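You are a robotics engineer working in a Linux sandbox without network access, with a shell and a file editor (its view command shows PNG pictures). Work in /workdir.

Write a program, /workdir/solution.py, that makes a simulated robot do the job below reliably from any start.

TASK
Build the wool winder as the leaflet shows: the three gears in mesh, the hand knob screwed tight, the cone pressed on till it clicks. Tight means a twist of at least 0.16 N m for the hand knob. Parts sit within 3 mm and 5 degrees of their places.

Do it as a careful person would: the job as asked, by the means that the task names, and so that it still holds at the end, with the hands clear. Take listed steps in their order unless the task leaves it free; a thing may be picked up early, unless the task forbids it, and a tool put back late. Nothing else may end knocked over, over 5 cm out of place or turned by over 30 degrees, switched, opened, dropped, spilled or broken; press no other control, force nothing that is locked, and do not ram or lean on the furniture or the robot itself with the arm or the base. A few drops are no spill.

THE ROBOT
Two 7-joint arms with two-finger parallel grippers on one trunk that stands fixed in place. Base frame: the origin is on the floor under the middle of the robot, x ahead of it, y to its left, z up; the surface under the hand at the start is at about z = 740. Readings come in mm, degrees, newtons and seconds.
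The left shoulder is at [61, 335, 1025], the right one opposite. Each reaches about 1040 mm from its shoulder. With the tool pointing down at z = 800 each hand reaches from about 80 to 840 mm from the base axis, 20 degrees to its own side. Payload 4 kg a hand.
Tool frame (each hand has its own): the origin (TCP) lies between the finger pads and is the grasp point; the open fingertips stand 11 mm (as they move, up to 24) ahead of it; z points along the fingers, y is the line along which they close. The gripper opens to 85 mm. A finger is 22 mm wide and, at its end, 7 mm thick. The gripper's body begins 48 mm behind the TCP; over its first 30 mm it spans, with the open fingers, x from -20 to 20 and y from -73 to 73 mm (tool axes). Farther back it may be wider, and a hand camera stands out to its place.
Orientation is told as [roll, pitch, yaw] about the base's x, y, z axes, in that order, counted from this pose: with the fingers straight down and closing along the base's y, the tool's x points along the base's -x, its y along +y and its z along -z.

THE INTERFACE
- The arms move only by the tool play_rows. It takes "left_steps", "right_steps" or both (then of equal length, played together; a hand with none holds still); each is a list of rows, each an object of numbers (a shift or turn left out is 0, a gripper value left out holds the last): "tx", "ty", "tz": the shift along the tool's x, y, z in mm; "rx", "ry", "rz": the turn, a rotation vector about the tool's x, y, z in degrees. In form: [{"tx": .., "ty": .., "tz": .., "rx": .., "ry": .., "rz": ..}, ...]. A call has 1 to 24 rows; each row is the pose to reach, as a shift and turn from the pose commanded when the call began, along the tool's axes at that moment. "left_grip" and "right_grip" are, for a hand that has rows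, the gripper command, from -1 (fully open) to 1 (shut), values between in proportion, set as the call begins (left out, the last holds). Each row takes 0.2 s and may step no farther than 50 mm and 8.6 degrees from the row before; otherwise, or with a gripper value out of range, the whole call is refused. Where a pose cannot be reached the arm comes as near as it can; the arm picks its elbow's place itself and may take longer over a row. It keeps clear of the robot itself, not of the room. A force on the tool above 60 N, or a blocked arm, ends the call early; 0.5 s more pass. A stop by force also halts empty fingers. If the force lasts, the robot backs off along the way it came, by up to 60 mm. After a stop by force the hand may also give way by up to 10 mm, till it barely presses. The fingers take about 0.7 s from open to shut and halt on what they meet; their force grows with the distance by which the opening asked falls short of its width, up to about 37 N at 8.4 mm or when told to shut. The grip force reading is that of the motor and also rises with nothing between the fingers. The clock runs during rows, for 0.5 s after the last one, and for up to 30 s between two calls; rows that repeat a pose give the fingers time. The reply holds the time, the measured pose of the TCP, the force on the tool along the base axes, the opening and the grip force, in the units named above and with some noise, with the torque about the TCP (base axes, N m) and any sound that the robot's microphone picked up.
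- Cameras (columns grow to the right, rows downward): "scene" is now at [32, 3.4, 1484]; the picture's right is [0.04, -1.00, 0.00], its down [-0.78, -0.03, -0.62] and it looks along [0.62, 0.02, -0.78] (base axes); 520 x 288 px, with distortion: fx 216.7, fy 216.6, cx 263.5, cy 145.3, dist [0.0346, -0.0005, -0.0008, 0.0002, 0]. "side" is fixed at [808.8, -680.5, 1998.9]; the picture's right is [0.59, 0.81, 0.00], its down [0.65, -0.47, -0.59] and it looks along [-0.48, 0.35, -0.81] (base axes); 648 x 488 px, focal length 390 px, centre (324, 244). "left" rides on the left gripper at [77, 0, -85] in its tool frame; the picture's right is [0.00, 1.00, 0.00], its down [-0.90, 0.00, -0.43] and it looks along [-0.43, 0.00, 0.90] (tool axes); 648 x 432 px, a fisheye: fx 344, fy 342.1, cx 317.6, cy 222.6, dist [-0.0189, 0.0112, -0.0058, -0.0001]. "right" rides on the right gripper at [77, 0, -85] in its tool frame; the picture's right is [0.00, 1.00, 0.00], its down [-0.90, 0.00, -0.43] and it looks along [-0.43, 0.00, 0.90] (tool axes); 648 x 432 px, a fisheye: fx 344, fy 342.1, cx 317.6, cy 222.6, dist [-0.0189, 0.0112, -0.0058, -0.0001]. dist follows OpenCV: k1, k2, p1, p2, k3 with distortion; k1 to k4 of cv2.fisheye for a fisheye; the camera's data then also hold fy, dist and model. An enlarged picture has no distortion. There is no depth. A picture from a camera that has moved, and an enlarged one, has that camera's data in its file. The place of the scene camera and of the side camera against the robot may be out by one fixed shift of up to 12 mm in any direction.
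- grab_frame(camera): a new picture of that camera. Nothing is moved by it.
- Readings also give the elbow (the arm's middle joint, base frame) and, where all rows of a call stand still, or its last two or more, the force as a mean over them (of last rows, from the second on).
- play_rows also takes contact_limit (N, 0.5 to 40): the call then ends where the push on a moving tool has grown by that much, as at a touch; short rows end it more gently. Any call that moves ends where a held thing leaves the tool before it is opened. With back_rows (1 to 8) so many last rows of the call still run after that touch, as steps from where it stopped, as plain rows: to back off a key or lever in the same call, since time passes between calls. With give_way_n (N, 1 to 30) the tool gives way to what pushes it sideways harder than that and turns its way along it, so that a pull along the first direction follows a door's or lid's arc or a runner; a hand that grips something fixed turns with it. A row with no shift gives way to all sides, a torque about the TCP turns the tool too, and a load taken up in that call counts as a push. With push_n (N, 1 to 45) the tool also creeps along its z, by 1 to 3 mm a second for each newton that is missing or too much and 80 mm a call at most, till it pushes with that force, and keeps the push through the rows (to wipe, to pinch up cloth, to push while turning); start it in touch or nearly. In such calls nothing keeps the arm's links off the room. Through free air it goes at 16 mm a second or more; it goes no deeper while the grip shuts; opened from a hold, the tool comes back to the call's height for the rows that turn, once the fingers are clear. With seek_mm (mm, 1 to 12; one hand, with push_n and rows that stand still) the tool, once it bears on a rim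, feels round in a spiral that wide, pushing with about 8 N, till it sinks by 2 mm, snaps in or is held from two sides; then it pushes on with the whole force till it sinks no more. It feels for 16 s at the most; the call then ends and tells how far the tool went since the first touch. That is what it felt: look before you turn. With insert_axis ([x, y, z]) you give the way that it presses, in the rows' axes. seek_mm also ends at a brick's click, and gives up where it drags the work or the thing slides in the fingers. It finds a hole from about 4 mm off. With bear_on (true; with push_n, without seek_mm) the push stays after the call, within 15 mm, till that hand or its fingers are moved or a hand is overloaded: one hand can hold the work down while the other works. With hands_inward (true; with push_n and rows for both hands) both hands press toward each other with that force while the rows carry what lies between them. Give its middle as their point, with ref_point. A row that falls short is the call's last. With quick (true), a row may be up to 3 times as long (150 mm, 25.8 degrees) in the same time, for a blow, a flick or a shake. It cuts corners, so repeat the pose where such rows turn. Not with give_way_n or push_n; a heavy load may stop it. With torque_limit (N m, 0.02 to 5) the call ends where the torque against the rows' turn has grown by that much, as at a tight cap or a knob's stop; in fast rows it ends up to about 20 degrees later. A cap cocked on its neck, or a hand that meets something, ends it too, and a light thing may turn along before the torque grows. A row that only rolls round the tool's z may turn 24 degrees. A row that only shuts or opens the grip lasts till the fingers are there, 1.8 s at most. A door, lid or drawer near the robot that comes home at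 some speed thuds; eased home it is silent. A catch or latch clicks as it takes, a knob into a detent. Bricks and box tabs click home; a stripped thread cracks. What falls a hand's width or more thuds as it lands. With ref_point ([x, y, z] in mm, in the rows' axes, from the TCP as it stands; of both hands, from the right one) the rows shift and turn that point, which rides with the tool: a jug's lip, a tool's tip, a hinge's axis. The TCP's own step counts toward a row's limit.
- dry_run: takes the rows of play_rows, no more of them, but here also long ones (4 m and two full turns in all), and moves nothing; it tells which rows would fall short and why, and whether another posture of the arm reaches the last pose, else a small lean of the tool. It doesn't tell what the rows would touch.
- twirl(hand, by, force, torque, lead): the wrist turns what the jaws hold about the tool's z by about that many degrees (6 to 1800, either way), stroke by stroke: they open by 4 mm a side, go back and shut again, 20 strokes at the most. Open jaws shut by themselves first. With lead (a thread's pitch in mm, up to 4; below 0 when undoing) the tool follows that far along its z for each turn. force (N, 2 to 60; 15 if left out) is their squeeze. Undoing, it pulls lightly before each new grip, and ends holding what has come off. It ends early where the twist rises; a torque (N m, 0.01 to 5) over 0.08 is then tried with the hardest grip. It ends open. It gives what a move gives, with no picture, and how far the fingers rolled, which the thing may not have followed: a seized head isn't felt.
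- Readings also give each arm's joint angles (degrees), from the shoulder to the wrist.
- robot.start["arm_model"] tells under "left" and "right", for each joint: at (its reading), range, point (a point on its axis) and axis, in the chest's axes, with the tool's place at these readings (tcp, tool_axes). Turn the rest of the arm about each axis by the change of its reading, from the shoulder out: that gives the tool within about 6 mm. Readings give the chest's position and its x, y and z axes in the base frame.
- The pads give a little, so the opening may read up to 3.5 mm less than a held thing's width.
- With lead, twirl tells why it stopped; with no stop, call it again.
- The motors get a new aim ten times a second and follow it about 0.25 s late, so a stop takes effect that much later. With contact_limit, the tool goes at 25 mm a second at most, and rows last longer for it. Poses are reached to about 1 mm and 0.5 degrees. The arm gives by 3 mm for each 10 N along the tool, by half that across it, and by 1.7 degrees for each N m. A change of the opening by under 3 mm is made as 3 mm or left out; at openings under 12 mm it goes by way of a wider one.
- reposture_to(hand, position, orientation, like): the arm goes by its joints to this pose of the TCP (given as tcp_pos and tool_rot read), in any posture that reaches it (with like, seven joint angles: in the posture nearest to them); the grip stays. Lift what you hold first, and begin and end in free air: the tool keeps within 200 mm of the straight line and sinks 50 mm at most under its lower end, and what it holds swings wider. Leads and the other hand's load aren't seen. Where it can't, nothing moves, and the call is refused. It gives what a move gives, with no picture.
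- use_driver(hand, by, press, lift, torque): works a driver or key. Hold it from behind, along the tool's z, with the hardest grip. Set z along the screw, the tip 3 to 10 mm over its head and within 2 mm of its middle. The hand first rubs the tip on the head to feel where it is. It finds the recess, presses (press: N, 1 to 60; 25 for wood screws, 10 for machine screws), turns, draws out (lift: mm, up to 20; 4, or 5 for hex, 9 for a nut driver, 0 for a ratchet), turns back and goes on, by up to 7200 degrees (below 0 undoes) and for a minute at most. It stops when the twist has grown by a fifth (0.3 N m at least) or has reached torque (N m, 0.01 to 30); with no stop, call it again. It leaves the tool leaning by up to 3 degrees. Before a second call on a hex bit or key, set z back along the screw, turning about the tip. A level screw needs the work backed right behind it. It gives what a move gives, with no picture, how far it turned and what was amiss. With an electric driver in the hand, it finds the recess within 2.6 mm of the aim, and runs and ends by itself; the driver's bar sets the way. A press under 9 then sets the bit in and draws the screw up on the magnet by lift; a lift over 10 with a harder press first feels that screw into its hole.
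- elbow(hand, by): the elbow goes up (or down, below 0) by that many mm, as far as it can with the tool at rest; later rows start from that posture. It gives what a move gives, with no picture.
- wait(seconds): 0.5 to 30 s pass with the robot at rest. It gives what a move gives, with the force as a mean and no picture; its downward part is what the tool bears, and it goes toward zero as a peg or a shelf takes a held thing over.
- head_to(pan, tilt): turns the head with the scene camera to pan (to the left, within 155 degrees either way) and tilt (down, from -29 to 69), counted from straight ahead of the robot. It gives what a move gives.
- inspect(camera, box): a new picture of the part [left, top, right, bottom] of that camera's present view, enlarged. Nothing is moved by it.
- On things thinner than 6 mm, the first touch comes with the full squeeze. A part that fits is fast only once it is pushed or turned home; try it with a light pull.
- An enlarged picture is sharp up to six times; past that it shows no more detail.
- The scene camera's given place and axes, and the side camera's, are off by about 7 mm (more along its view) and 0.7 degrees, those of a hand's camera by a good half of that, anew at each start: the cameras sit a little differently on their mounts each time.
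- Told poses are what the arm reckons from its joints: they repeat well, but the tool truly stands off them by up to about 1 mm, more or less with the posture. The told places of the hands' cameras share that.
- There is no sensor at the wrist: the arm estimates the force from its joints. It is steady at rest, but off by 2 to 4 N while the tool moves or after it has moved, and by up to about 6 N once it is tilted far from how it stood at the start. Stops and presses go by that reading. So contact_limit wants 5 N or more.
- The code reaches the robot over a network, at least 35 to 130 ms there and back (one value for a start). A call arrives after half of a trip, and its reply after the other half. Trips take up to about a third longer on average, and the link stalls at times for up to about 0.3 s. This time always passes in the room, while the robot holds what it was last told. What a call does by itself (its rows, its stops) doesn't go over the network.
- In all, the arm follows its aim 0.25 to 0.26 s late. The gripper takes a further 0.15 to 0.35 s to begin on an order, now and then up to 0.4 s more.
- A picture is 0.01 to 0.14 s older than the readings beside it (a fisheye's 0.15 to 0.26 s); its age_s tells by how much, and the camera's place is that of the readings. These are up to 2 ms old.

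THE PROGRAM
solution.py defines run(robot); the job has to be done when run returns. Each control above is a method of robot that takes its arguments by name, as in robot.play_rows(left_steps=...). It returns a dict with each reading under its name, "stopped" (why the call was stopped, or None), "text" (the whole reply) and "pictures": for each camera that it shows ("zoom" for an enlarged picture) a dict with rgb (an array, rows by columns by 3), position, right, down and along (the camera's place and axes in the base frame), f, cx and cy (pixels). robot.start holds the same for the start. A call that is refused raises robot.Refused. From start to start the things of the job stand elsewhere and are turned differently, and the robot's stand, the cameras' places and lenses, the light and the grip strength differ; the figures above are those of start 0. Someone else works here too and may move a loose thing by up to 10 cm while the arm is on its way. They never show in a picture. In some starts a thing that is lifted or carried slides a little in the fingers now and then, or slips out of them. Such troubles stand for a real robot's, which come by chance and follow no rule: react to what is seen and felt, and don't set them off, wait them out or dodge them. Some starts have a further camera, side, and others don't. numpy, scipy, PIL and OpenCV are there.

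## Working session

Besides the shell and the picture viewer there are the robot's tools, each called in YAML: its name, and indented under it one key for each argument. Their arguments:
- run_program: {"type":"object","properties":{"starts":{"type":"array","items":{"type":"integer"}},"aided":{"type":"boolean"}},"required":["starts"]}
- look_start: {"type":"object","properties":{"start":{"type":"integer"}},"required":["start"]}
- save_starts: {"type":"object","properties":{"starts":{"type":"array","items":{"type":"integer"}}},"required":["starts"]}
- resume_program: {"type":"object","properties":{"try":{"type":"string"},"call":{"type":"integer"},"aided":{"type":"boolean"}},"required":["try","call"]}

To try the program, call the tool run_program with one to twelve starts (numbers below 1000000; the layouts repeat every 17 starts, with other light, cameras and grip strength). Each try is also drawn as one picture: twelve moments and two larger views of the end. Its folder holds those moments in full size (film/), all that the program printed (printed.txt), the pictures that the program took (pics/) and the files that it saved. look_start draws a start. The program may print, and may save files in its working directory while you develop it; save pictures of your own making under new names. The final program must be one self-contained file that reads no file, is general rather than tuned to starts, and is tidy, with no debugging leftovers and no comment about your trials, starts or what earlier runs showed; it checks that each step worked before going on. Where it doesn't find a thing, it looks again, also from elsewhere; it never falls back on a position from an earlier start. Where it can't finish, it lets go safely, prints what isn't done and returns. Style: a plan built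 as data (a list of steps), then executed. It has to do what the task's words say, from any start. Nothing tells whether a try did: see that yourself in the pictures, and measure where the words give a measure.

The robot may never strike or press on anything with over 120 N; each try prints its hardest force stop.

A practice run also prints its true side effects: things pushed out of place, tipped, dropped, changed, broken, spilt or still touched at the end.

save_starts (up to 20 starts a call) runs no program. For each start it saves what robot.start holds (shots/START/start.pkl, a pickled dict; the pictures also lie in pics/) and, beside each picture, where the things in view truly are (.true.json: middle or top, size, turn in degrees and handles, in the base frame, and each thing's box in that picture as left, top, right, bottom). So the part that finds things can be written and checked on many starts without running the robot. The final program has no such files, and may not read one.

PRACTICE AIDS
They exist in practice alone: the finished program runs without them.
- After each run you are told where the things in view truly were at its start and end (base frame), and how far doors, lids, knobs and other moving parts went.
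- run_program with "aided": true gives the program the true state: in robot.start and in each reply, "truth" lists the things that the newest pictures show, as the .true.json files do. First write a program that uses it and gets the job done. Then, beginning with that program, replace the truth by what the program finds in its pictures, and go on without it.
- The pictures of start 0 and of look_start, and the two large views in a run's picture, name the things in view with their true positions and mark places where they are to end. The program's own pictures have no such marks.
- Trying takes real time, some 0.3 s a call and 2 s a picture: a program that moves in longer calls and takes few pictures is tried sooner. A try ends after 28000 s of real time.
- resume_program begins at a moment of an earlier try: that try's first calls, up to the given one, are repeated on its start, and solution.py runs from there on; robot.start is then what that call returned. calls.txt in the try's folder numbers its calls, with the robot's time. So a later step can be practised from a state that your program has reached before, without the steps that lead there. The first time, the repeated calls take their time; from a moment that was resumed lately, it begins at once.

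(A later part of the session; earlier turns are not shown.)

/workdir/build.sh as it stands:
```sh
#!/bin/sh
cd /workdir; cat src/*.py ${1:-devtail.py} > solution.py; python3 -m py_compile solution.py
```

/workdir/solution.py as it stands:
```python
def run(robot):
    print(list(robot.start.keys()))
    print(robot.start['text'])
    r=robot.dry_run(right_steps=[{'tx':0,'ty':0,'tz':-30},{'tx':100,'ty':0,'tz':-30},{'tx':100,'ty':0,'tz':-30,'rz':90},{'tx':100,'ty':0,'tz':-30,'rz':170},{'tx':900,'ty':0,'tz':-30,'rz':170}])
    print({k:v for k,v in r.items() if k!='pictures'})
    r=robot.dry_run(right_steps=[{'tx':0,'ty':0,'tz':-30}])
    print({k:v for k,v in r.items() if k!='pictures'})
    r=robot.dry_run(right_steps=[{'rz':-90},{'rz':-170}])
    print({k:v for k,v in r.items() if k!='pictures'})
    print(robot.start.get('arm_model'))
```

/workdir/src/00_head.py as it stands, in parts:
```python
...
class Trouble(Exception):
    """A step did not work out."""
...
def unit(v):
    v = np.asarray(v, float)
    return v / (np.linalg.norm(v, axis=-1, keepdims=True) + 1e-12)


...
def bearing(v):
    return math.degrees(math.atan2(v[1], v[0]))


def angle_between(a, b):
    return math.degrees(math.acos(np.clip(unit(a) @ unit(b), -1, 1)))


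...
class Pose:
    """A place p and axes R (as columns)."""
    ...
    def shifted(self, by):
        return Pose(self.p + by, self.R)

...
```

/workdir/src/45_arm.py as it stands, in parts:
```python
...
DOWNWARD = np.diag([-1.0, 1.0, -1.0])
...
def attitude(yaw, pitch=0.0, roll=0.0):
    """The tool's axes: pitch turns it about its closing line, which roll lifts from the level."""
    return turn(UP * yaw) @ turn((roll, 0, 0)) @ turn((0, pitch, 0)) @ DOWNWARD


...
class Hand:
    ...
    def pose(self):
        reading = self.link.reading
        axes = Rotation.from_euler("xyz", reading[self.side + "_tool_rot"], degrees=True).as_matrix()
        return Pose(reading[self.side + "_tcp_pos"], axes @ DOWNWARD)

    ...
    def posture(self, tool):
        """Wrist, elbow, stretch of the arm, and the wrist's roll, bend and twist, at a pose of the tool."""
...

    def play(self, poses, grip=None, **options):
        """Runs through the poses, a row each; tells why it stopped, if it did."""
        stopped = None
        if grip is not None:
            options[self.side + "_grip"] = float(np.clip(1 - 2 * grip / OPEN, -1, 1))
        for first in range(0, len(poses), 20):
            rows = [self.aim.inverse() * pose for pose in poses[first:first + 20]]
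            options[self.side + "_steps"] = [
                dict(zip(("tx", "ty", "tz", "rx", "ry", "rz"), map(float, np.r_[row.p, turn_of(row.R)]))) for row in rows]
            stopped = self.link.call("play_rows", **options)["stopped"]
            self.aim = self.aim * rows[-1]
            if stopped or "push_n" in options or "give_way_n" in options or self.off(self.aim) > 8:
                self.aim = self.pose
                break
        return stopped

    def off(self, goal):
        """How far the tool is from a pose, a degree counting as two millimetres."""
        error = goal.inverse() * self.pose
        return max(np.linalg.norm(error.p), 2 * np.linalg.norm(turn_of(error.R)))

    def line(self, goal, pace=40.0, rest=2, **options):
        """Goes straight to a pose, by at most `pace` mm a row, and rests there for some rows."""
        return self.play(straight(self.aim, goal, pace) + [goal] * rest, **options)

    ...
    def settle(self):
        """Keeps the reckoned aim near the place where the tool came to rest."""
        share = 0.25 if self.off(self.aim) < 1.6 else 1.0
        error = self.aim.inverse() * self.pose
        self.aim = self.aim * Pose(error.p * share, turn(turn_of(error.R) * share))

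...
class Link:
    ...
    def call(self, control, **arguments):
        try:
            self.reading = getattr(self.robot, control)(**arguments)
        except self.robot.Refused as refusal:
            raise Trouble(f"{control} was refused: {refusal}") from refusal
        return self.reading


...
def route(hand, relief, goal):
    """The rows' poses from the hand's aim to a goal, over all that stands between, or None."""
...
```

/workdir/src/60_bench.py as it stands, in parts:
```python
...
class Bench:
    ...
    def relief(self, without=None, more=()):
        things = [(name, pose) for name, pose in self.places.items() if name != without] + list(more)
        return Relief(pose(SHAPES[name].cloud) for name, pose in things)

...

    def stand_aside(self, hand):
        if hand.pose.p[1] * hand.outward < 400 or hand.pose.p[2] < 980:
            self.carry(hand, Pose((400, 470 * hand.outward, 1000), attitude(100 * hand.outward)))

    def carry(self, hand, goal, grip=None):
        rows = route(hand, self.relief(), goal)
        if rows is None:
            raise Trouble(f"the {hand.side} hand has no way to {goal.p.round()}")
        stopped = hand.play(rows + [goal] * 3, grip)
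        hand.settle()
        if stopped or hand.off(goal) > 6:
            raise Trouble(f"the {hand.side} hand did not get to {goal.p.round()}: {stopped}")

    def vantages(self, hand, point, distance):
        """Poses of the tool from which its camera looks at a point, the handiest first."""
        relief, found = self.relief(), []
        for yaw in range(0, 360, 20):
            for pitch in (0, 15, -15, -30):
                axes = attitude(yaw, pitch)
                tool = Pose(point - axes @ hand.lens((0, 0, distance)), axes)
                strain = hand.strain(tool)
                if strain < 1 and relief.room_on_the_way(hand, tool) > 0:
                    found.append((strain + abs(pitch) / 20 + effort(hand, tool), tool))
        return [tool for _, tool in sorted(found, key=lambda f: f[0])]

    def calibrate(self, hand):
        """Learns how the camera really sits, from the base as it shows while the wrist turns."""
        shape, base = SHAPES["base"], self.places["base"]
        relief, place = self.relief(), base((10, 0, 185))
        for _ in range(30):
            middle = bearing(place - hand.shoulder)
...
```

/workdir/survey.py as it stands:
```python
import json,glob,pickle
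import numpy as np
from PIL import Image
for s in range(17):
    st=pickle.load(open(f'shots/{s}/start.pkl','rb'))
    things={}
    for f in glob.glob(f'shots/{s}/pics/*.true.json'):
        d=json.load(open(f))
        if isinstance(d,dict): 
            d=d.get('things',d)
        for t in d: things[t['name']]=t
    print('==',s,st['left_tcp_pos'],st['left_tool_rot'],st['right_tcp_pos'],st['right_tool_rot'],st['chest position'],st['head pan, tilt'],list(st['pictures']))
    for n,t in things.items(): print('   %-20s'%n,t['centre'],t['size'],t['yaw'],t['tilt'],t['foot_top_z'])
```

```bash
cd /workdir && python3 - <<'EOF'
import pickle
for s in range(17):
    st=pickle.load(open(f'shots/{s}/start.pkl','rb'))
    print(s,st['left_tcp_pos'],st['left_tool_rot'][2],st['left_joint angles'],'|',st['right_tcp_pos'],st['right_tool_rot'][2],st['right_joint angles'],list(st['pictures'])[3:], st['head pan, tilt'])
EOF
python3 survey.py | sed -n '60,300p' | cut -c1-110
```

```text
0 [446.9, 108.3, 1065.5] -0.1 [13.1, 20.6, -24.5, 79.4, 8.5, 81.7, 142.7] | [450.3, -304.4, 1069.2] 0.0 [-46.7, 32.1, -83.4, 87.9, 31.9, 88.3, 143.3] ['side'] [2.3, 51.6]
1 [527.6, 128.5, 994.8] 0.1 [5.5, 33.0, -30.8, 75.7, 16.7, 75.9, 143.6] | [470.6, -273.9, 1013.4] 0.0 [-37.5, 34.2, -74.2, 91.9, 33.5, 79.5, 139.5] ['side'] [6.3, 54.1]
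2 [506.6, 196.1, 1031.3] 0.0 [-7.3, 27.0, -38.0, 80.0, 16.6, 78.5, 149.1] | [466.3, -279.6, 1094.8] -0.2 [-38.4, 29.1, -75.1, 80.7, 27.8, 91.0, 145.7] ['side'] [2.7, 53.0]
3 [538.8, 68.7, 1057.2] 0.0 [14.5, 36.3, -29.8, 57.6, 16.9, 89.9, 140.6] | [477.0, -407.5, 1025.6] 0.0 [38.9, 34.4, 82.7, 91.6, -34.2, 84.5, -134.0] ['side'] [-11.7, 54.5]
4 [455.3, 64.5, 1105.0] 0.0 [23.8, 23.7, -16.5, 66.7, 6.6, 90.5, 141.0] | [551.0, -406.0, 1025.9] 0.1 [20.0, 32.0, 50.4, 76.6, -24.3, 82.4, -150.8] ['side'] [0.0, 52.1]
5 [517.4, 165.8, 1043.3] -0.1 [-4.5, 30.3, -41.7, 74.1, 19.8, 82.8, 144.4] | [492.3, -229.5, 998.9] 0.0 [-21.6, 30.5, -54.8, 88.3, 25.5, 74.5, 143.6] ['side'] [2.2, 51.6]
6 [516.4, 169.9, 1017.5] 0.0 [-0.8, 28.8, -32.8, 78.6, 15.6, 76.9, 147.8] | [412.8, -203.1, 1083.9] 0.0 [-28.0, 18.2, -64.4, 88.6, 16.5, 83.5, 142.8] ['side'] [1.1, 51.8]
7 [517.1, 166.5, 1035.0] 0.0 [-6.0, 31.2, -44.2, 75.4, 21.2, 81.7, 143.1] | [468.9, -274.7, 1086.4] -0.1 [-37.4, 30.2, -75.5, 81.5, 29.1, 90.2, 144.1] ['side'] [6.3, 54.2]
8 [433.4, 153.7, 1083.2] -0.1 [-0.4, 17.1, -35.3, 82.6, 9.9, 83.3, 145.2] | [495.1, -225.4, 1000.0] -0.1 [-21.0, 31.1, -55.2, 87.6, 26.0, 75.0, 142.9] ['side'] [9.1, 54.3]
9 [442.0, 126.9, 1046.6] 0.0 [2.0, 21.6, -37.6, 84.5, 13.2, 78.4, 139.7] | [410.6, -206.9, 1079.6] 0.0 [-29.0, 17.7, -64.4, 89.7, 16.1, 82.6, 143.6] ['side'] [11.2, 54.5]
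10 [546.6, 350.9, 999.6] 0.0 [25.4, 30.7, 46.1, 82.1, -22.2, 76.5, -158.2] | [425.5, -174.3, 1068.4] 0.0 [-11.5, 17.4, -46.6, 87.5, 12.7, 80.5, 144.2] ['side'] [-2.2, 48.9]
11 [433.8, 154.1, 1078.4] 0.0 [-14.8, 23.7, -60.2, 82.9, 20.5, 85.1, 135.0] | [487.8, -239.8, 1068.1] -0.1 [-28.0, 31.2, -68.1, 80.0, 28.8, 87.4, 141.9] ['side'] [9.6, 54.7]
12 [454.7, 68.7, 1046.5] 0.0 [21.6, 24.2, -18.4, 76.9, 7.6, 80.0, 140.2] | [490.3, -390.9, 1017.9] 0.0 [39.5, 35.6, 81.0, 90.7, -35.4, 84.1, -136.4] ['side'] [-4.0, 53.8]
13 [373.3, 45.2, 1051.9] 0.0 [23.8, 18.0, -25.2, 85.8, 7.7, 77.9, 130.4] | [422.8, -342.1, 1097.3] -0.1 [117.9, -36.8, 76.8, 91.2, 36.0, 96.8, 140.7] ['side'] [-11.3, 51.0]
14 [536.4, 89.3, 998.0] -0.1 [12.2, 35.4, -27.0, 69.8, 15.6, 78.2, 142.0] | [422.0, -344.1, 1092.1] -0.1 [117.4, -37.1, 76.6, 92.3, 36.3, 96.1, 140.4] ['side'] [-6.4, 54.7]
15 [435.0, 149.5, 1059.2] 0.0 [-1.3, 18.7, -37.4, 85.7, 11.4, 79.5, 143.3] | [485.3, -244.8, 1071.8] -0.1 [-28.2, 29.8, -66.3, 80.0, 27.2, 87.4, 143.7] ['side'] [6.9, 52.7]
16 [514.0, 177.3, 1032.0] 0.0 [-15.1, 36.7, -62.4, 76.9, 32.1, 85.0, 135.0] | [457.1, -293.5, 1076.1] 0.0 [-43.7, 32.3, -82.4, 85.5, 32.0, 89.7, 142.5] ['side'] [-3.6, 49.5]
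   winding cone         [552.0, -268.0, 764.0] [36.0, 36.0, 90.0] 157.0 93 [744.0, 785.0]
   winder parts board   [640.0, -325.0, 752.0] [190.0, 220.0, 25.0] -90.0 0 [740.0, 765.0]
   gear board           [640.0, 203.0, 744.0] [190.0, 220.0, 8.0] -92.0 0 [740.0, 748.0]
== 5 [517.4, 165.8, 1043.3] [0.0, 0.0, -0.1] [492.3, -229.5, 998.9] [0.0, 0.0, 0.0] [0.2, -0.1, 1024.9] [2.2, 
   winder base          [617.0, 25.0, 779.0] [260.0, 100.0, 78.0] 153.0 0 [740.0, 818.0]
   large crank gear     [697.0, 285.0, 769.0] [113.0, 113.0, 42.0] 149.0 0 [748.0, 790.0]
   idler gear           [540.0, 291.0, 760.0] [47.0, 46.0, 25.0] 76.0 0 [748.0, 773.0]
   spindle gear         [669.0, 166.0, 770.0] [35.0, 34.0, 61.0] -11.0 0 [740.0, 801.0]
   thrust ring          [664.0, -282.0, 757.0] [26.0, 26.0, 5.0] -89.0 0 [755.0, 760.0]
   platter              [705.0, -200.0, 758.0] [82.0, 82.0, 20.0] 62.0 0 [748.0, 768.0]
   yarn guide           [707.0, -305.0, 789.0] [22.0, 21.0, 83.0] -69.0 0 [748.0, 831.0]
   hand knob            [476.0, -259.0, 748.0] [28.0, 28.0, 16.0] 128.0 0 [740.0, 756.0]
   winding cone         [562.0, -169.0, 764.0] [36.0, 36.0, 90.0] -173.0 93 [744.0, 785.0]
   winder parts board   [662.0, -227.0, 752.0] [190.0, 220.0, 25.0] -89.0 0 [740.0, 765.0]
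   gear board           [641.0, 312.0, 744.0] [190.0, 220.0, 8.0] -90.0 0 [740.0, 748.0]
== 6 [516.4, 169.9, 1017.5] [-0.1, -0.2, 0.0] [412.8, -203.1, 1083.9] [0.1, -0.1, 0.0] [0.1, -0.1, 1024.8] [1.
   winder base          [559.0, 62.0, 779.0] [260.0, 100.0, 78.0] -166.0 0 [740.0, 818.0]
   large crank gear     [740.0, 359.0, 769.0] [113.0, 113.0, 42.0] 113.0 0 [748.0, 790.0]
   idler gear           [614.0, 348.0, 760.0] [47.0, 46.0, 25.0] -36.0 0 [748.0, 773.0]
   spindle gear         [609.0, 277.0, 778.0] [35.0, 34.0, 61.0] 101.0 0 [748.0, 809.0]
   thrust ring          [640.0, -280.0, 757.0] [26.0, 26.0, 5.0] -90.0 0 [755.0, 760.0]
   platter              [695.0, -185.0, 758.0] [82.0, 82.0, 20.0] -90.0 0 [748.0, 768.0]
   yarn guide           [651.0, -329.0, 781.0] [22.0, 21.0, 83.0] -141.0 0 [740.0, 823.0]
   hand knob            [492.0, -260.0, 748.0] [28.0, 28.0, 16.0] 4.0 0 [740.0, 756.0]
   winding cone         [491.0, -150.0, 760.0] [36.0, 36.0, 90.0] 102.0 98 [732.0, 787.0]
   gear board           [638.0, 302.0, 744.0] [190.0, 220.0, 8.0] -84.0 0 [740.0, 748.0]
   winder parts board   [640.0, -225.0, 752.0] [190.0, 220.0, 25.0] -90.0 0 [740.0, 765.0]
   wool winder leaflet  [888.0, 0.0, 873.0] [420.0, 193.0, 265.0] -92.0 0 [740.0, 1005.0]
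== 7 [517.1, 166.5, 1035.0] [-0.1, 0.0, 0.0] [468.9, -274.7, 1086.4] [0.0, 0.0, -0.1] [0.1, -0.0, 1024.8] [6.3
   winder base          [536.0, -8.0, 779.0] [260.0, 100.0, 78.0] 177.0 0 [740.0, 818.0]
   large crank gear     [666.0, 360.0, 769.0] [113.0, 113.0, 42.0] 18.0 0 [748.0, 790.0]
   idler gear           [515.0, 407.0, 759.0] [47.0, 46.0, 25.0] 56.0 19 [737.0, 782.0]
   spindle gear         [538.0, 235.0, 778.0] [35.0, 34.0, 61.0] 3.0 0 [748.0, 809.0]
   thrust ring          [590.0, -280.0, 757.0] [26.0, 26.0, 5.0] -90.0 0 [755.0, 760.0]
   platter              [607.0, -157.0, 758.0] [82.0, 82.0, 20.0] -19.0 0 [748.0, 768.0]
   yarn guide           [705.0, -314.0, 755.0] [22.0, 21.0, 83.0] 23.0 96 [737.0, 773.0]
   hand knob            [426.0, -259.0, 748.0] [28.0, 28.0, 16.0] -124.0 0 [740.0, 756.0]
   winding cone         [425.0, -148.0, 756.0] [36.0, 36.0, 90.0] -67.0 93 [736.0, 777.0]
   gear board           [603.0, 320.0, 744.0] [190.0, 220.0, 8.0] -80.0 0 [740.0, 748.0]
   winder parts board   [590.0, -225.0, 752.0] [190.0, 220.0, 25.0] -90.0 0 [740.0, 765.0]
   wool winder leaflet  [869.0, 125.0, 873.0] [420.0, 193.0, 265.0] -90.0 0 [740.0, 1005.0]
== 8 [433.4, 153.7, 1083.2] [0.0, 0.0, -0.1] [495.1, -225.4, 1000.0] [0.1, 0.0, -0.1] [-0.1, -0.0, 1024.9] [9.
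   winder base          [529.0, 71.0, 779.0] [260.0, 100.0, 78.0] -166.0 0 [740.0, 818.0]
   large crank gear     [629.0, 314.0, 769.0] [113.0, 113.0, 42.0] -173.0 0 [748.0, 790.0]
   idler gear           [498.0, 385.0, 760.0] [47.0, 46.0, 25.0] -106.0 0 [748.0, 773.0]
   spindle gear         [537.0, 261.0, 778.0] [35.0, 34.0, 61.0] -78.0 0 [748.0, 809.0]
   thrust ring          [588.0, -292.0, 757.0] [26.0, 26.0, 5.0] -97.0 0 [755.0, 760.0]
   platter              [654.0, -204.0, 758.0] [82.0, 82.0, 20.0] -97.0 0 [748.0, 768.0]
   yarn guide           [657.0, -305.0, 790.0] [22.0, 21.0, 83.0] -97.0 0 [749.0, 832.0]
   hand knob            [430.0, -234.0, 748.0] [28.0, 28.0, 16.0] -108.0 0 [740.0, 756.0]
   winding cone         [526.0, -200.0, 764.0] [36.0, 36.0, 90.0] 141.0 93 [744.0, 785.0]
   winder parts board   [595.0, -237.0, 752.0] [190.0, 220.0, 25.0] -97.0 0 [740.0, 765.0]
   gear board           [596.0, 319.0, 744.0] [190.0, 220.0, 8.0] -78.0 0 [740.0, 748.0]
   wool winder leaflet  [855.0, -61.0, 873.0] [420.0, 193.0, 265.0] -94.0 0 [740.0, 1005.0]
== 9 [442.0, 126.9, 1046.6] [0.0, 0.0, 0.0] [410.6, -206.9, 1079.6] [0.0, -0.1, 0.0] [-0.1, -0.2, 1025.0] [11.
   winder base          [580.0, 9.0, 779.0] [260.0, 100.0, 78.0] -1.0 0 [740.0, 818.0]
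   large crank gear     [640.0, 421.0, 769.0] [113.0, 113.0, 42.0] -85.0 0 [748.0, 790.0]
   idler gear           [495.0, 453.0, 760.0] [47.0, 46.0, 25.0] -20.0 0 [748.0, 773.0]
   spindle gear         [526.0, 273.0, 778.0] [35.0, 34.0, 61.0] -13.0 0 [748.0, 809.0]
   thrust ring          [600.0, -234.0, 757.0] [26.0, 26.0, 5.0] -96.0 0 [755.0, 760.0]
   platter              [621.0, -142.0, 758.0] [82.0, 82.0, 20.0] 106.0 0 [748.0, 768.0]
   yarn guide           [538.0, -262.0, 789.0] [22.0, 21.0, 83.0] -69.0 0 [748.0, 831.0]
   hand knob            [434.0, -226.0, 748.0] [28.0, 28.0, 16.0] 9.0 0 [740.0, 756.0]
   winding cone         [420.0, -122.0, 756.0] [36.0, 36.0, 90.0] 114.0 93 [736.0, 777.0]
   winder parts board   [606.0, -179.0, 752.0] [190.0, 220.0, 25.0] -96.0 0 [740.0, 765.0]
   gear board           [590.0, 354.0, 744.0] [190.0, 220.0, 8.0] -94.0 0 [740.0, 748.0]
== 10 [546.6, 350.9, 999.6] [0.0, 0.0, 0.0] [425.5, -174.3, 1068.4] [0.1, -0.1, 0.0] [0.1, 0.0, 1024.6] [-2.2,
   winder base          [672.0, -59.0, 779.0] [260.0, 100.0, 78.0] 107.0 0 [740.0, 818.0]
   large crank gear     [588.0, -273.0, 769.0] [113.0, 113.0, 42.0] 92.0 0 [748.0, 790.0]
   idler gear           [730.0, -350.0, 760.0] [47.0, 46.0, 25.0] 90.0 0 [748.0, 773.0]
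   spindle gear         [730.0, -260.0, 778.0] [35.0, 34.0, 61.0] 90.0 0 [748.0, 809.0]
   thrust ring          [666.0, 291.0, 757.0] [26.0, 26.0, 5.0] 87.0 0 [755.0, 760.0]
   platter              [594.0, 168.0, 758.0] [82.0, 82.0, 20.0] 131.0 0 [748.0, 768.0]
   yarn guide           [758.0, 323.0, 789.0] [22.0, 21.0, 83.0] -84.0 0 [748.0, 831.0]
   hand knob            [814.0, 270.0, 748.0] [28.0, 28.0, 16.0] 76.0 0 [740.0, 756.0]
   winding cone         [738.0, 211.0, 764.0] [36.0, 36.0, 90.0] -62.0 93 [744.0, 785.0]
   wool winder leaflet  [396.0, -88.0, 873.0] [420.0, 193.0, 265.0] 93.0 0 [740.0, 1005.0]
   winder parts board   [663.0, 236.0, 752.0] [190.0, 220.0, 25.0] 87.0 0 [740.0, 765.0]
   gear board           [660.0, -305.0, 744.0] [190.0, 220.0, 8.0] 90.0 0 [740.0, 748.0]
== 11 [433.8, 154.1, 1078.4] [0.0, 0.0, 0.0] [487.8, -239.8, 1068.1] [0.0, -0.1, -0.1] [-0.0, -0.0, 1024.9] [9
   winder base          [571.0, 87.0, 779.0] [260.0, 100.0, 78.0] -47.0 0 [740.0, 818.0]
   large crank gear     [623.0, 425.0, 769.0] [113.0, 113.0, 42.0] 97.0 0 [748.0, 790.0]
   idler gear           [510.0, 421.0, 760.0] [47.0, 46.0, 25.0] 131.0 0 [748.0, 773.0]
   spindle gear         [502.0, 267.0, 778.0] [35.0, 34.0, 61.0] -119.0 0 [748.0, 809.0]
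   thrust ring          [587.0, -238.0, 757.0] [26.0, 26.0, 5.0] -94.0 0 [755.0, 760.0]
   platter              [594.0, -143.0, 758.0] [82.0, 82.0, 20.0] 110.0 0 [748.0, 768.0]
   yarn guide           [687.0, -260.0, 789.0] [22.0, 21.0, 83.0] -116.0 0 [748.0, 831.0]
   hand knob            [493.0, -255.0, 756.0] [28.0, 28.0, 16.0] -133.0 0 [748.0, 764.0]
   winding cone         [454.0, -155.0, 760.0] [36.0, 36.0, 90.0] -118.0 98 [735.0, 786.0]
   winder parts board   [591.0, -183.0, 752.0] [190.0, 220.0, 25.0] -94.0 0 [740.0, 765.0]
   gear board           [580.0, 350.0, 744.0] [190.0, 220.0, 8.0] -93.0 0 [740.0, 748.0]
== 12 [454.7, 68.7, 1046.5] [0.0, 0.0, 0.0] [490.3, -390.9, 1017.9] [0.0, -0.1, 0.0] [-0.0, 0.3, 1024.7] [-4.0
   winder base          [542.0, -18.0, 779.0] [260.0, 100.0, 78.0] 59.0 0 [740.0, 818.0]
   large crank gear     [608.0, 324.0, 769.0] [113.0, 113.0, 42.0] -32.0 0 [748.0, 790.0]
   idler gear           [488.0, 308.0, 760.0] [47.0, 46.0, 25.0] -96.0 0 [748.0, 773.0]
   spindle gear         [613.0, 111.0, 759.0] [35.0, 34.0, 61.0] -168.0 86 [740.0, 778.0]
   thrust ring          [593.0, -332.0, 757.0] [26.0, 26.0, 5.0] -94.0 0 [755.0, 760.0]
   platter              [655.0, -241.0, 758.0] [82.0, 82.0, 20.0] -94.0 0 [748.0, 768.0]
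   yarn guide           [637.0, -349.0, 789.0] [22.0, 21.0, 83.0] -130.0 0 [748.0, 831.0]
   hand knob            [461.0, -350.0, 748.0] [28.0, 28.0, 16.0] -41.0 0 [740.0, 756.0]
   winding cone         [433.0, -295.0, 756.0] [36.0, 36.0, 90.0] 45.0 93 [730.0, 782.0]
   winder parts board   [597.0, -277.0, 752.0] [190.0, 220.0, 25.0] -94.0 0 [740.0, 765.0]
   gear board           [582.0, 250.0, 744.0] [190.0, 220.0, 8.0] -86.0 0 [740.0, 748.0]
   wool winder leaflet  [825.0, 81.0, 873.0] [420.0, 193.0, 265.0] -90.0 0 [740.0, 1005.0]
== 13 [373.3, 45.2, 1051.9] [0.0, 0.0, 0.0] [422.8, -342.1, 1097.3] [0.0, -0.1, -0.1] [0.0, 0.2, 1024.7] [-11.
   winder base          [569.0, -167.0, 779.0] [260.0, 100.0, 78.0] -18.0 0 [740.0, 818.0]
   large crank gear     [677.0, 222.0, 769.0] [113.0, 113.0, 42.0] -169.0 0 [748.0, 790.0]
   idler gear           [557.0, 242.0, 760.0] [47.0, 46.0, 25.0] -63.0 0 [748.0, 773.0]
   spindle gear         [619.0, 84.0, 778.0] [35.0, 34.0, 61.0] 39.0 0 [748.0, 809.0]
   thrust ring          [638.0, -435.0, 757.0] [26.0, 26.0, 5.0] -95.0 0 [755.0, 760.0]
   platter              [700.0, -345.0, 758.0] [82.0, 82.0, 20.0] -95.0 0 [748.0, 768.0]
   yarn guide           [707.0, -446.0, 790.0] [22.0, 21.0, 83.0] -95.0 0 [749.0, 832.0]
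   hand knob            [545.0, -382.0, 756.0] [28.0, 28.0, 16.0] -166.0 0 [748.0, 764.0]
   winding cone         [586.0, -330.0, 793.0] [36.0, 36.0, 90.0] -95.0 0 [748.0, 838.0]
   gear board           [621.0, 165.0, 744.0] [190.0, 220.0, 8.0] -90.0 0 [740.0, 748.0]
   winder parts board   [642.0, -380.0, 752.0] [190.0, 220.0, 25.0] -95.0 0 [740.0, 765.0]
== 14 [536.4, 89.3, 998.0] [0.0, -0.1, -0.1] [422.0, -344.1, 1092.1] [-0.1, -0.2, -0.1] [-0.2, -0.0, 1024.9] [
   winder base          [535.0, -64.0, 779.0] [260.0, 100.0, 78.0] -162.0 0 [740.0, 818.0]
   large crank gear     [654.0, 305.0, 769.0] [113.0, 113.0, 42.0] 13.0 0 [748.0, 790.0]
   idler gear           [481.0, 269.0, 760.0] [47.0, 46.0, 25.0] -110.0 0 [748.0, 773.0]
   spindle gear         [511.0, 180.0, 778.0] [35.0, 34.0, 61.0] -89.0 0 [748.0, 809.0]
   thrust ring          [590.0, -380.0, 757.0] [26.0, 26.0, 5.0] -90.0 0 [755.0, 760.0]
   platter              [659.0, -225.0, 757.0] [82.0, 82.0, 20.0] 47.0 11 [737.0, 778.0]
   yarn guide           [486.0, -462.0, 750.0] [22.0, 21.0, 83.0] -15.0 86 [735.0, 765.0]
   hand knob            [418.0, -338.0, 748.0] [28.0, 28.0, 16.0] 4.0 0 [740.0, 756.0]
   winding cone         [507.0, -255.0, 764.0] [36.0, 36.0, 90.0] 89.0 93 [741.0, 787.0]
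   gear board           [580.0, 226.0, 744.0] [190.0, 220.0, 8.0] -89.0 0 [740.0, 748.0]
   winder parts board   [590.0, -325.0, 752.0] [190.0, 220.0, 25.0] -90.0 0 [740.0, 765.0]
   wool winder leaflet  [852.0, -129.0, 873.0] [420.0, 193.0, 265.0] -95.0 0 [740.0, 1005.0]
== 15 [435.0, 149.5, 1059.2] [0.0, 0.0, 0.0] [485.3, -244.8, 1071.8] [-0.1, 0.0, -0.1] [-0.0, 0.0, 1024.7] [6.
   winder base          [523.0, 97.0, 779.0] [260.0, 100.0, 78.0] 80.0 0 [740.0, 818.0]
   large crank gear     [652.0, 445.0, 769.0] [113.0, 113.0, 42.0] -40.0 0 [748.0, 790.0]
   idler gear           [485.0, 451.0, 760.0] [47.0, 46.0, 25.0] 107.0 0 [748.0, 773.0]
   spindle gear         [513.0, 284.0, 778.0] [35.0, 34.0, 61.0] -164.0 0 [748.0, 809.0]
   thrust ring          [565.0, -242.0, 757.0] [26.0, 26.0, 5.0] -83.0 0 [755.0, 760.0]
   platter              [608.0, -141.0, 758.0] [82.0, 82.0, 20.0] -83.0 0 [748.0, 768.0]
   yarn guide           [614.0, -244.0, 789.0] [22.0, 21.0, 83.0] 148.0 0 [748.0, 831.0]
   hand knob            [514.0, -273.0, 756.0] [28.0, 28.0, 16.0] -40.0 0 [748.0, 764.0]
   winding cone         [498.0, -157.0, 764.0] [36.0, 36.0, 90.0] -40.0 93 [744.0, 785.0]
   winder parts board   [558.0, -187.0, 752.0] [190.0, 220.0, 25.0] -83.0 0 [740.0, 765.0]
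   gear board           [584.0, 359.0, 744.0] [190.0, 220.0, 8.0] -90.0 0 [740.0, 748.0]
== 16 [514.0, 177.3, 1032.0] [0.0, 0.0, 0.0] [457.1, -293.5, 1076.1] [0.0, 0.0, 0.0] [-0.0, -0.1, 1024.7] [-3.
   winder base          [734.0, 43.0, 779.0] [260.0, 100.0, 78.0] -82.0 0 [740.0, 818.0]
   large crank gear     [738.0, 301.0, 769.0] [113.0, 113.0, 42.0] 126.0 0 [748.0, 790.0]
   idler gear           [605.0, 340.0, 760.0] [47.0, 46.0, 25.0] 79.0 0 [748.0, 773.0]
   spindle gear         [608.0, 241.0, 778.0] [35.0, 34.0, 61.0] -19.0 0 [748.0, 809.0]
   thrust ring          [704.0, -290.0, 757.0] [26.0, 26.0, 5.0] -86.0 0 [755.0, 760.0]
   platter              [729.0, -196.0, 758.0] [82.0, 82.0, 20.0] 105.0 0 [748.0, 768.0]
   yarn guide           [747.0, -323.0, 789.0] [22.0, 21.0, 83.0] -6.0 0 [748.0, 831.0]
   hand knob            [527.0, -236.0, 748.0] [28.0, 28.0, 16.0] 123.0 0 [740.0, 756.0]
   winding cone         [638.0, -194.0, 793.0] [36.0, 36.0, 90.0] -86.0 0 [748.0, 838.0]
   gear board           [698.0, 308.0, 744.0] [190.0, 220.0, 8.0] -99.0 0 [740.0, 748.0]
   winder parts board   [701.0, -235.0, 752.0] [190.0, 220.0, 25.0] -86.0 0 [740.0, 765.0]
```

```bash
cd /workdir && python3 - <<'EOF'
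import re
p='src/45_arm.py'; s=open(p).read()
s=s.replace('''    def play(self, poses, grip=None, **options):''','''    def upright_joints(self, tool):
        """Roughly the joint angles with which the arm reaches a pose with its elbow up."""
        wrist, elbow, _, _, bend, twist = self.posture(tool)
        upper = elbow - self.shoulder
        return [-self.outward * bearing(wrist - self.shoulder), angle_between(upper, UP), 0.0,
                angle_between(upper, wrist - elbow), 0.0, bend, self.outward * twist]

    @property
    def contorted(self):
        joints = self.link.reading[self.side + "_joint angles"]
        return max(abs(joints[0]), abs(joints[2]), abs(joints[4])) > 110 or joints[5] < 0

    def reposture(self, goal):
        angles = Rotation.from_matrix(goal.R @ DOWNWARD).as_euler("xyz", degrees=True)
        self.link.call("reposture_to", hand=self.side, position=goal.p.tolist(), orientation=angles.tolist(),
                       like=self.upright_joints(goal))
        self.aim = self.pose

    def raise_elbow(self):
        sag = self.posture(self.pose)[1][2] - self.link.reading[self.side + "_elbow"][2]
        if sag > 30:
            self.link.call("elbow", hand=self.side, by=float(sag))
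            self.settle()

    def play(self, poses, grip=None, **options):''')
open(p,'w').write(s)
p='src/60_bench.py'; s=open(p).read()
old=s[s.index('    def stand_aside'):s.index('    def vantages')]
new='''    def stand_aside(self, hand):
        if hand.pose.p[1] * hand.outward < 400 or hand.pose.p[2] < 980:
            self.carry(hand, Pose((400, 470 * hand.outward, 1020), attitude(100 * hand.outward)))

    def carry(self, hand, goal, grip=None):
        for attempt in range(3):
            if attempt or hand.contorted:
                self.unwind(hand)
            rows = route(hand, self.relief(), goal)
            if rows is None:
                continue
            stopped = hand.play(rows + [goal] * 3, grip)
            hand.settle()
            log("carry", hand.side, goal.p, stopped, hand.off(goal), self.link.reading[hand.side + "_joint angles"], np.round(hand.upright_joints(goal)), self.link.reading[hand.side + "_elbow"][2] - hand.posture(goal)[1][2], [k for k in self.link.reading if "reach" in k])
            if stopped:
                raise Trouble(f"the {hand.side} hand was stopped on its way: {stopped}")
            if hand.off(goal) < 6:
                return hand.raise_elbow()
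        raise Trouble(f"the {hand.side} hand does not get to {goal.p.round()}")

    def unwind(self, hand):
        """Goes up into free air and brings the arm into its plain posture there."""
        reach = (hand.pose.p - hand.shoulder) * (1, 1, 0)
        place = hand.shoulder + unit(reach) * np.clip(np.linalg.norm(reach), 380, 560) + UP * 120
        hand.line(hand.aim.shifted(UP * 60), rest=0)
        hand.line(Pose(place, hand.aim.R))
        hand.reposture(Pose(place, attitude(bearing(reach) + 100 * hand.outward)))
        log("unwound", hand.side, hand.pose.p, self.link.reading[hand.side + "_joint angles"])

'''
s=s.replace(old,new)
open(p,'w').write(s)
EOF
./build.sh
```

```text
(no output)
```

run_program:
  starts: [13]
  aided: true

```text
start 13: the program ran to its end; ended at 507 s after 177 calls; force stops 0; side effects: none; picture: runs/009_start13/film.png
truly, at the start (base frame, mm): winder base middle [569.0, -167.0, 779.0], turned -18.0 degrees; large crank gear middle [677.0, 222.0, 769.0], turned -169.0 degrees; idler gear middle [557.0, 242.0, 760.0], turned -63.0 degrees; spindle gear middle [619.0, 84.0, 778.0], turned 39.0 degrees; thrust ring middle [638.0, -435.0, 757.0], turned -95.0 degrees; platter middle [700.0, -345.0, 758.0], turned -95.0 degrees; yarn guide middle [707.0, -446.0, 790.0], turned -95.0 degrees; hand knob middle [545.0, -382.0, 756.0], turned -166.0 degrees; winding cone middle [586.0, -330.0, 793.0], turned -95.0 degrees; gear board middle [621.0, 165.0, 744.0], turned -90.0 degrees; winder parts board middle [642.0, -380.0, 752.0], turned -95.0 degrees
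truly, at the end (base frame, mm): winder base middle [569.0, -167.0, 779.0], turned -18.0 degrees; large crank gear middle [504.0, -146.0, 777.0], turned -25.0 degrees; idler gear middle [576.0, -170.0, 768.0], turned 65.0 degrees; spindle gear middle [645.0, -210.0, 767.0], turned 55.0 degrees; thrust ring middle [505.0, -146.0, 800.0], turned -62.0 degrees; platter middle [653.0, -123.0, 759.0], turned -63.0 degrees; yarn guide middle [674.0, -202.0, 797.0], turned -43.0 degrees; hand knob middle [505.0, -146.0, 812.0], turned -131.0 degrees; winding cone middle [617.0, -86.0, 766.0], turned -24.0 degrees; winder parts board middle [642.0, -380.0, 752.0], turned -95.0 degrees
86.09 -330.25  748.52] 0.41 [ 0.09 -0.25  0.52] 0.79
#88 down None [ 0.1  -0.13 -0.35]
#89 gap 30.8 29.88 47.3
#90 held [ 0.02  0.31 81.91] [0.2  0.33 0.13] [-0.11 -0.02  0.04] 0.45 30.8
#91 carry right [ 578.83 -181.31  920.23] None 0.84 [21.2, 37.2, 9.5, 77.6, -6.3, 65.8, -38.5] [ 16.  39.   0.  79.   0.  67. -58.] 8.48 []
#92 base [ 570.51 -168.31  739.16] -18.23 [ 0.86 -0.32 -0.16] 0.12
#93 held [-0.28  0.72 81.92] [-0.3   0.41  0.01] [ 0.01  0.17 -0.02] 0.46 30.8
#94 over [-0.37 -0.29 -0.28]
#95 cone on None [ 0.23 -0.09 -1.68] [-0.6, 0.1, 0.3] [0.1, -0.05, 0.07] 30.8 ["right joints allow a turn about the tool's z of: [160.0, -250.0]"]
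#96 push None [  0.83   0.71 -14.88] [-3.4, -0.6, 14.7] [-0.02, -0.24, -0.19] 30.8 ["right joints allow a turn about the tool's z of: [170.0, -250.0]"]
#97 push None [  1.63   1.51 -15.18] [-6.6, -0.8, 24.5] [-0.23, -0.07, -0.21] 30.8 ["right joints allow a turn about the tool's z of: [170.0, -250.0]"]
#98 push None [  1.63   5.11 -17.08] [-9.1, 1.2, 34.8] [0.05, 0.14, -0.1] 30.8 ["right joints allow a turn about the tool's z of: [170.0, -250.0]"]
#99 push None [  1.93   6.61 -19.18] [-12.4, 2.8, 44.5] [-0.09, 0.32, -0.18] 31.2 ["right joints allow a turn about the tool's z of: [170.0, -250.0]"]
#100 eased None [  1.93   5.81 -19.08] [-6.4, 2.3, 26.6] [0.21, 0.02, -0.25] 31.2 ["right joints allow a turn about the tool's z of: [170.0, -250.0]"]
#101 SEATED winding cone [-0.2  -1.25 -1.82] 0.75 0.05 0.12
#102 carry right [ 707.   -446.    893.51] None 0.6 [-4.9, 55.9, 16.2, 45.5, -13.7, 80.0, -43.6] [-10.  56.   0.  46.   0.  80. -59.] 1.74 []
#103 take yarn guide right ('top', 59, 0) 45.6 [ 707.26 -446.65  750.41] 0.02 [ 0.26 -0.65  1.41] 0.65
#104 down None [-0.54  0.33 -0.32]
#105 gap 21.6 21.6 48.1
#106 held [ 0.54 -0.39 84.61] [-0.13 -0.42  0.03] [ 0.47 -0.4  -0.04] 0.51 21.6
#107 carry right [ 674.54 -177.85  875.77] None 1.13 [16.6, 51.9, 6.2, 56.3, -4.8, 71.6, -25.0] [ 14.  53.   0.  57.   0.  73. -39.] 7.54 []
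#108 base [ 568.31 -167.76  739.76] -18.55 [-2.39 -0.04  0.6 ] 0.39
#109 held [ 0.25 -0.19 84.48] [-0.29  0.2  -0.13] [0.54 0.08 0.02] 0.5 21.6
#110 over [-0.28 -0.08 -0.04]
#111 slide None [0.32 0.62 2.86] [-1.0, -0.8, 4.6] [0.09, -0.26, -0.1] 21.6 ["right joints allow a turn about the tool's z of: [170.0, -230.0]"]
#112 SEATED yarn guide [0.91 0.46 4.07] 0.66 1.81 0.72
#113 carry right [ 400. -470. 1020.] None 1.03 [-30.8, 10.2, -9.4, 100.5, 1.4, 69.3, 101.0] [-23.  17.   0. 101.   0.  72.  85.] 11.87 []
```

```bash
cd /workdir && cut -c1-330 runs/009_start13/printed.txt | head -92
```

```text
#1 carry left [ 400.  470. 1020.] None 0.65 [-15.9, 9.9, 8.1, 100.7, -1.7, 69.5, 104.5] [-22.  17.   0. 101.   0.  72.  84.] 11.74 []
#2 unwound right [ 444.4 -342.6 1144.6] [-10.1, 10.2, -10.3, 77.3, 1.9, 92.9, 77.9]
#3 carry right [ 578.51 -170.09  925.  ] None 1.15 [2.7, 39.8, -26.0, 75.8, 17.5, 67.9, 116.9] [ 17.  39.   0.  78.   0.  68. 115.] -0.32 []
#4 carry right [ 578.51 -170.09  925.  ] None 1.34 [13.8, 37.5, -5.5, 76.0, 3.6, 66.7, 42.2] [17. 39.  0. 78.  0. 68. 30.] 8.48 []
#5 carry right [ 578.51 -170.09  925.  ] None 1.02 [26.0, 37.5, 16.1, 76.6, -10.5, 67.4, -37.0] [ 17.  39.   0.  78.   0.  68. -60.] 7.48 []
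#6 carry right [ 578.51 -170.09  925.  ] None 1.13 [37.3, 40.4, 37.6, 77.4, -25.1, 70.3, -111.1] [  17.   39.    0.   78.    0.   68. -145.] -8.42 []
#7 calibrate right [ 569.11 -167.71  740.  ] -18.16 0.36 [ 0.8   3.63 -8.9 ] [-0.22 -0.25 -0.11]
#8 carry right [ 400. -470. 1020.] None 0.45 [-15.8, 9.8, 8.0, 100.7, -1.5, 69.6, 104.0] [-23.  17.   0. 101.   0.  72.  85.] 11.97 []
#9 carry left [ 546.46 -139.33  925.  ] None 0.47 [39.3, 60.5, -19.7, 31.2, 17.2, 89.7, 124.9] [ 44.  61.   0.  31.   0.  91. 124.] 3.24 []
#10 carry left [ 546.46 -139.33  925.  ] None 0.82 [41.9, 59.7, -7.7, 31.3, 6.5, 89.4, 43.8] [44. 61.  0. 31.  0. 91. 39.] 7.04 []
#11 carry left [ 546.46 -139.33  925.  ] None 0.3 [45.2, 59.2, 5.6, 31.7, -4.9, 89.3, -42.9] [ 44.  61.   0.  31.   0.  91. -51.] 8.84 []
#12 carry left [ 546.46 -139.33  925.  ] None 0.44 [48.4, 59.2, 18.0, 32.6, -15.3, 89.3, -124.3] [  44.   61.    0.   31.    0.   91. -136.] 7.84 []
#13 calibrate left [ 569.98 -168.02  740.  ] -18.21 0.4 [-3.71 -2.9   7.77] [0.1  0.05 0.09]
#14 carry left [677.   222.   852.34] None 0.64 [15.6, 52.9, 13.5, 59.5, -11.5, 68.7, -63.1] [ 10.  54.   0.  60.   0.  70. -82.] 6.92 []
#15 take crank gear left ('top', 19, 0) 48.0 [677.95 221.75 748.06] 0.08 [ 0.95 -0.25  0.06] 0.79
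#16 down None [ 0.2  -0.52 -0.01]
#17 gap 24.1 24.0 47.5
#18 held [ 0.41  0.54 44.67] [0.06 1.03 0.03] [0.05 0.01 0.01] 0.7 24.1
#19 carry left [556.49 -97.31 884.67] None 0.44 [30.9, 59.2, -30.6, 45.2, 26.5, 80.8, 96.7] [41. 58.  0. 46.  0. 80. 99.] -7.57 []
#20 base [ 570.13 -168.1   740.05] -18.22 [ 0.16 -0.07  0.05] 0.62
#21 held [-0.13 -0.24 45.12] [-0.53 -0.78  0.45] [-0.46 -0.36 -0.04] 0.29 23.7
#22 over [-0.29 -0.32 -0.66]
#23 slide stopped in row 12 (left hand): the force on the tool changed by as much as was asked; the commanded pose now lies on the row's line, as far along as the tool got [-0.29  0.28 46.74] [0.5, 1.9, 0.9] [-0.14, 0.11, -0.05] 23.7 ["left joints allow a turn about the tool's z of: [90.0, -290.0]", "stopped in row 12 (left hand
#24 SEATED crank gear [-0.35  0.55  0.15] 0.08 3.47 0.79
#25 carry left [559.66 246.61 847.04] None 0.98 [-15.4, 46.6, -32.4, 84.3, 13.4, 58.9, 103.6] [  4.  44.   0.  85.   0.  59. 106.] -7.89 []
#26 take idler gear left ('top', 14, 12) 44.0 [557.86 241.01 747.98] 0.12 [ 0.86 -0.99 -0.02] 0.82
#27 down None [ 0.83  0.25 -0.83]
#28 gap 19.6 20.0 47.7
#29 held [-2.87 -0.35 39.25] [-0.67 -1.16  0.33] [ 0.2   0.04 -0.68] 0.74 19.6
#30 carry left [ 545.33 -195.6   839.01] None 0.62 [53.4, 58.7, 9.5, 50.3, -2.4, 60.4, -27.2] [ 50.  61.   0.  49.   0.  64. -42.] 11.64 []
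#31 base [ 569.69 -168.11  740.07] -18.23 [-0.44 -0.01  0.02] 0.73
#32 mate 0.05 0.89
#33 held [-2.23  0.23 39.27] [0.64 0.58 0.02] [-0.07  0.54  2.67] 0.41 18.5
#34 over [0.22 0.09 0.42]
#35 slide stopped in row 11 (left hand): the force on the tool changed by as much as was asked; the commanded pose now lies on the row's line, as far along as the tool got [ 0.32  0.09 10.62] [-0.2, 1.6, 1.0] [-0.21, -0.01, 0.02] 18.5 ["left joints allow a turn about the tool's z of: [220.0, -170.0]", "stopped in row 11 (left ha
#36 SEATED idler gear [-0.53  0.06 10.49] 4.98 12.64 0.81
#37 carry left [ 400.  470. 1020.] None 1.15 [-20.3, 10.2, 2.8, 100.4, -0.6, 69.6, 103.3] [-22.  17.   0. 101.   0.  72.  84.] 12.04 []
#38 carry right [619.    84.   869.85] None 2.05 [34.1, 66.2, -11.1, 27.3, 10.3, 87.0, 95.6] [37. 65.  0. 32.  0. 85. 92.] -9.17 []
#39 take spindle gear right ('top', 36, 0) 38.0 [619.03  83.4  748.08] 0.09 [ 0.03 -0.6   0.08] 0.8
#40 down None [ 0.02 -0.18  0.46]
#41 gap 14.0 14.0 47.4
#42 held [-0.06 -0.25 62.52] [-0.29 -0.26 -0.1 ] [0.35 0.14 0.25] 0.71 14.0
#43 carry right [ 610.78 -213.21  862.59] None 0.64 [7.7, 43.8, -7.6, 76.8, 6.2, 59.2, 92.7] [12. 45.  0. 78.  0. 62. 81.] 8.8 []
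#44 base [ 569.8  -169.34  740.2 ] -17.62 [ 0.26 -0.78  0.13] 0.32
#45 mate -0.32 0.22
#46 held [ 0.09  0.08 62.79] [0.15 0.33 0.27] [ 0.1   0.11 -0.02] 0.72 14.0
#47 over [ 0.67 -0.08  0.01]
#48 slide stopped in row 6 (right hand): the force on the tool changed by as much as was asked; the commanded pose now lies on the row's line, as far along as the tool got [ 0.77  0.02 21.61] [-1.4, -0.8, -0.2] [-0.02, -0.16, 0.04] 14.0 ["right joints allow a turn about the tool's z of: [310.0, -120.0]", "stopped in row 6 (right
#49 SEATED spindle gear [-0.1  -2.78  0.67] 5.05 3.34 0.19
#50 carry right [ 638.   -435.    840.49] None 0.51 [-6.8, 48.2, 7.3, 71.4, -6.3, 60.8, 59.7] [-11.  50.   0.  72.   0.  62.  41.] 8.72 []
#51 take thrust ring right ('top', 0.3, 0) 50.0 [ 637.8  -435.47  755.2 ] 0.86 [-0.2  -0.47  0.2 ] 0.67
#52 down None [-0.75 -0.18  0.12]
#53 gap 26.0 26.0 48.1
#54 held [ 0.99  0.6  26.23] [0.39 0.31 0.43] [0.07 0.41 0.02] 0.78 26.0
#55 carry right [ 504.64 -176.54  866.43] None 0.25 [17.9, 33.1, -1.9, 96.8, 2.0, 50.2, 56.5] [19. 36.  0. 98.  0. 53. 37.] 12.67 []
#56 base [ 569.2  -166.57  739.87] -17.77 [-0.55  2.94 -0.33] 0.38
#57 held [ 0.86  0.34 26.04] [-0.12 -0.26 -0.19] [ 0.05 -0.01  0.  ] 0.74 26.0
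#58 over [-0.65  0.54 -0.41]
#59 slide None [0.05 0.24 0.19] [-2.0, -0.5, 3.6] [0.1, -0.3, 0.16] 26.0 ["right joints allow a turn about the tool's z of: [280.0, -170.0]"]
#60 SEATED thrust ring [-0.17  0.05  0.73] 0.32 -3.86 0.65
#61 carry right [ 545.   -382.    839.03] None 0.75 [-3.8, 37.2, 3.8, 95.1, -3.0, 47.9, 68.7] [-6. 40.  0. 96.  0. 51. 45.] 13.98 []
#62 take hand knob right ('top', 6, 0) 51.79 [ 544.95 -382.38  748.06] 0.39 [-0.05 -0.38  0.06] 0.65
#63 down None [-0.33  0.07  0.01]
#64 gap 27.2 27.79 48.0
#65 held [ 0.28  0.49 31.76] [0.13 0.18 0.53] [ 0.28  0.24 -0.02] 0.73 27.2
#66 carry right [ 504.35 -173.9   871.63] None 0.54 [16.7, 32.8, -4.3, 96.3, 3.8, 51.0, 65.6] [20. 36.  0. 98.  0. 54. 47.] 12.66 []
#67 base [ 569.14 -166.95  739.47] -17.94 [-0.01 -0.19 -0.4 ] 0.32
#68 held [ 0.52  0.4  31.63] [ 0.24 -0.09 -0.13] [0.03 0.14 0.01] 0.73 27.2
#69 over [-0.41 -0.04  0.1 ]
#70 screw on stopped in row 10 (right hand): the force on the tool changed by as much as was asked; the commanded pose now lies on the row's line, as far along as the tool got [0.29 0.16 8.5 ] [-0.8, 0.0, 1.8] [0.02, -0.12, 0.18] 27.2 ["right joints allow a turn about the tool's z of: [290.0, -160.0]", "stopped in row 10 (right 
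#71 twirl None [0.59 0.86 5.2 ] [-1.3, -0.7, -1.2] [0.11, -0.15, 0.08] 41.2 ['fingers rolled: 990.0', 'strokes: 6']
#72 twirl None [0.99 0.96 2.2 ] [-1.2, -1.3, 0.6] [0.38, -0.18, -0.03] 41.2 ['fingers rolled: 900.0', 'strokes: 6']
#73 twirl the twist at the wrist rose to the torque asked for [0.99 1.06 1.9 ] [-1.1, 0.1, 0.2] [0.08, -0.17, 0.02] 41.2 ['fingers rolled: 244.0', 'strokes: 4', 'stopped: the twist at the wrist rose to the torque asked for']
#74 SEATED hand knob [ 0.11 -0.3   1.52] 0.41 0.04 0.66
#75 carry right [ 700.   -345.    840.61] None 1.27 [5.5, 55.8, 17.1, 56.3, -15.0, 69.7, -50.3] [ -2.  56.   0.  57.   0.  70. -70.] 2.6 []
#76 take platter right ('top', 8, 0) 56.0 [ 700.26 -344.82  747.91] 0.3 [ 0.26  0.18 -0.09] 0.62
#77 down None [-0.42 -0.42 -0.02]
#78 gap 32.0 32.0 47.5
#79 held [-0.19  0.09 32.38] [-0.04  0.46 -0.32] [-0.09  0.    0.01] 0.68 32.0
#80 carry right [ 555.56 -180.59  870.85] None 0.62 [24.3, 37.8, 13.1, 87.3, -10.3, 55.8, -51.1] [ 17.  40.   0.  88.   0.  58. -78.] 10.16 []
#81 base [ 569.45 -168.61  739.32] -17.38 [ 0.44 -1.26 -0.15] 0.17
#82 held [ 0.14  0.1  32.58] [0.33 0.01 0.2 ] [ 0.09 -0.04  0.  ] 0.66 31.6
#83 over [ 1.82 -0.34  6.61]
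#84 slide stopped in row 5 (right hand): the force on the tool changed by as much as was asked; the commanded pose now lies on the row's line, as far along as the tool got [ 3.12 -0.74 43.91] [-2.0, 0.1, 1.1] [0.3, -0.14, 0.0] 31.2 ["right joints allow a turn about the tool's z of: [150.0, -270.0]", "stopped in row 5 (right hand
#85 SEATED platter [ 0.59 -0.15 -0.54] 3.09 1.66 0.09
#86 carry right [ 586.   -330.    889.83] None 0.78 [8.1, 37.6, 14.1, 83.7, -10.1, 59.8, -36.5] [ -0.  40.   0.  84.   0.  62. -62.] 8.96 []
#87 take winding cone right ('top', 57, 0) 53.88 [ 586.09 -330.25  748.52] 0.41 [ 0.09 -0.25  0.52] 0.79
#88 down None [ 0.1  -0.13 -0.35]
#89 gap 30.8 29.88 47.3
#90 held [ 0.02  0.31 81.91] [0.2  0.33 0.13] [-0.11 -0.02  0.04] 0.45 30.8
#91 carry right [ 578.83 -181.31  920.23] None 0.84 [21.2, 37.2, 9.5, 77.6, -6.3, 65.8, -38.5] [ 16.  39.   0.  79.   0.  67. -58.] 8.48 []
#92 base [ 570.51 -168.31  739.16] -18.23 [ 0.86 -0.32 -0.16] 0.12
```

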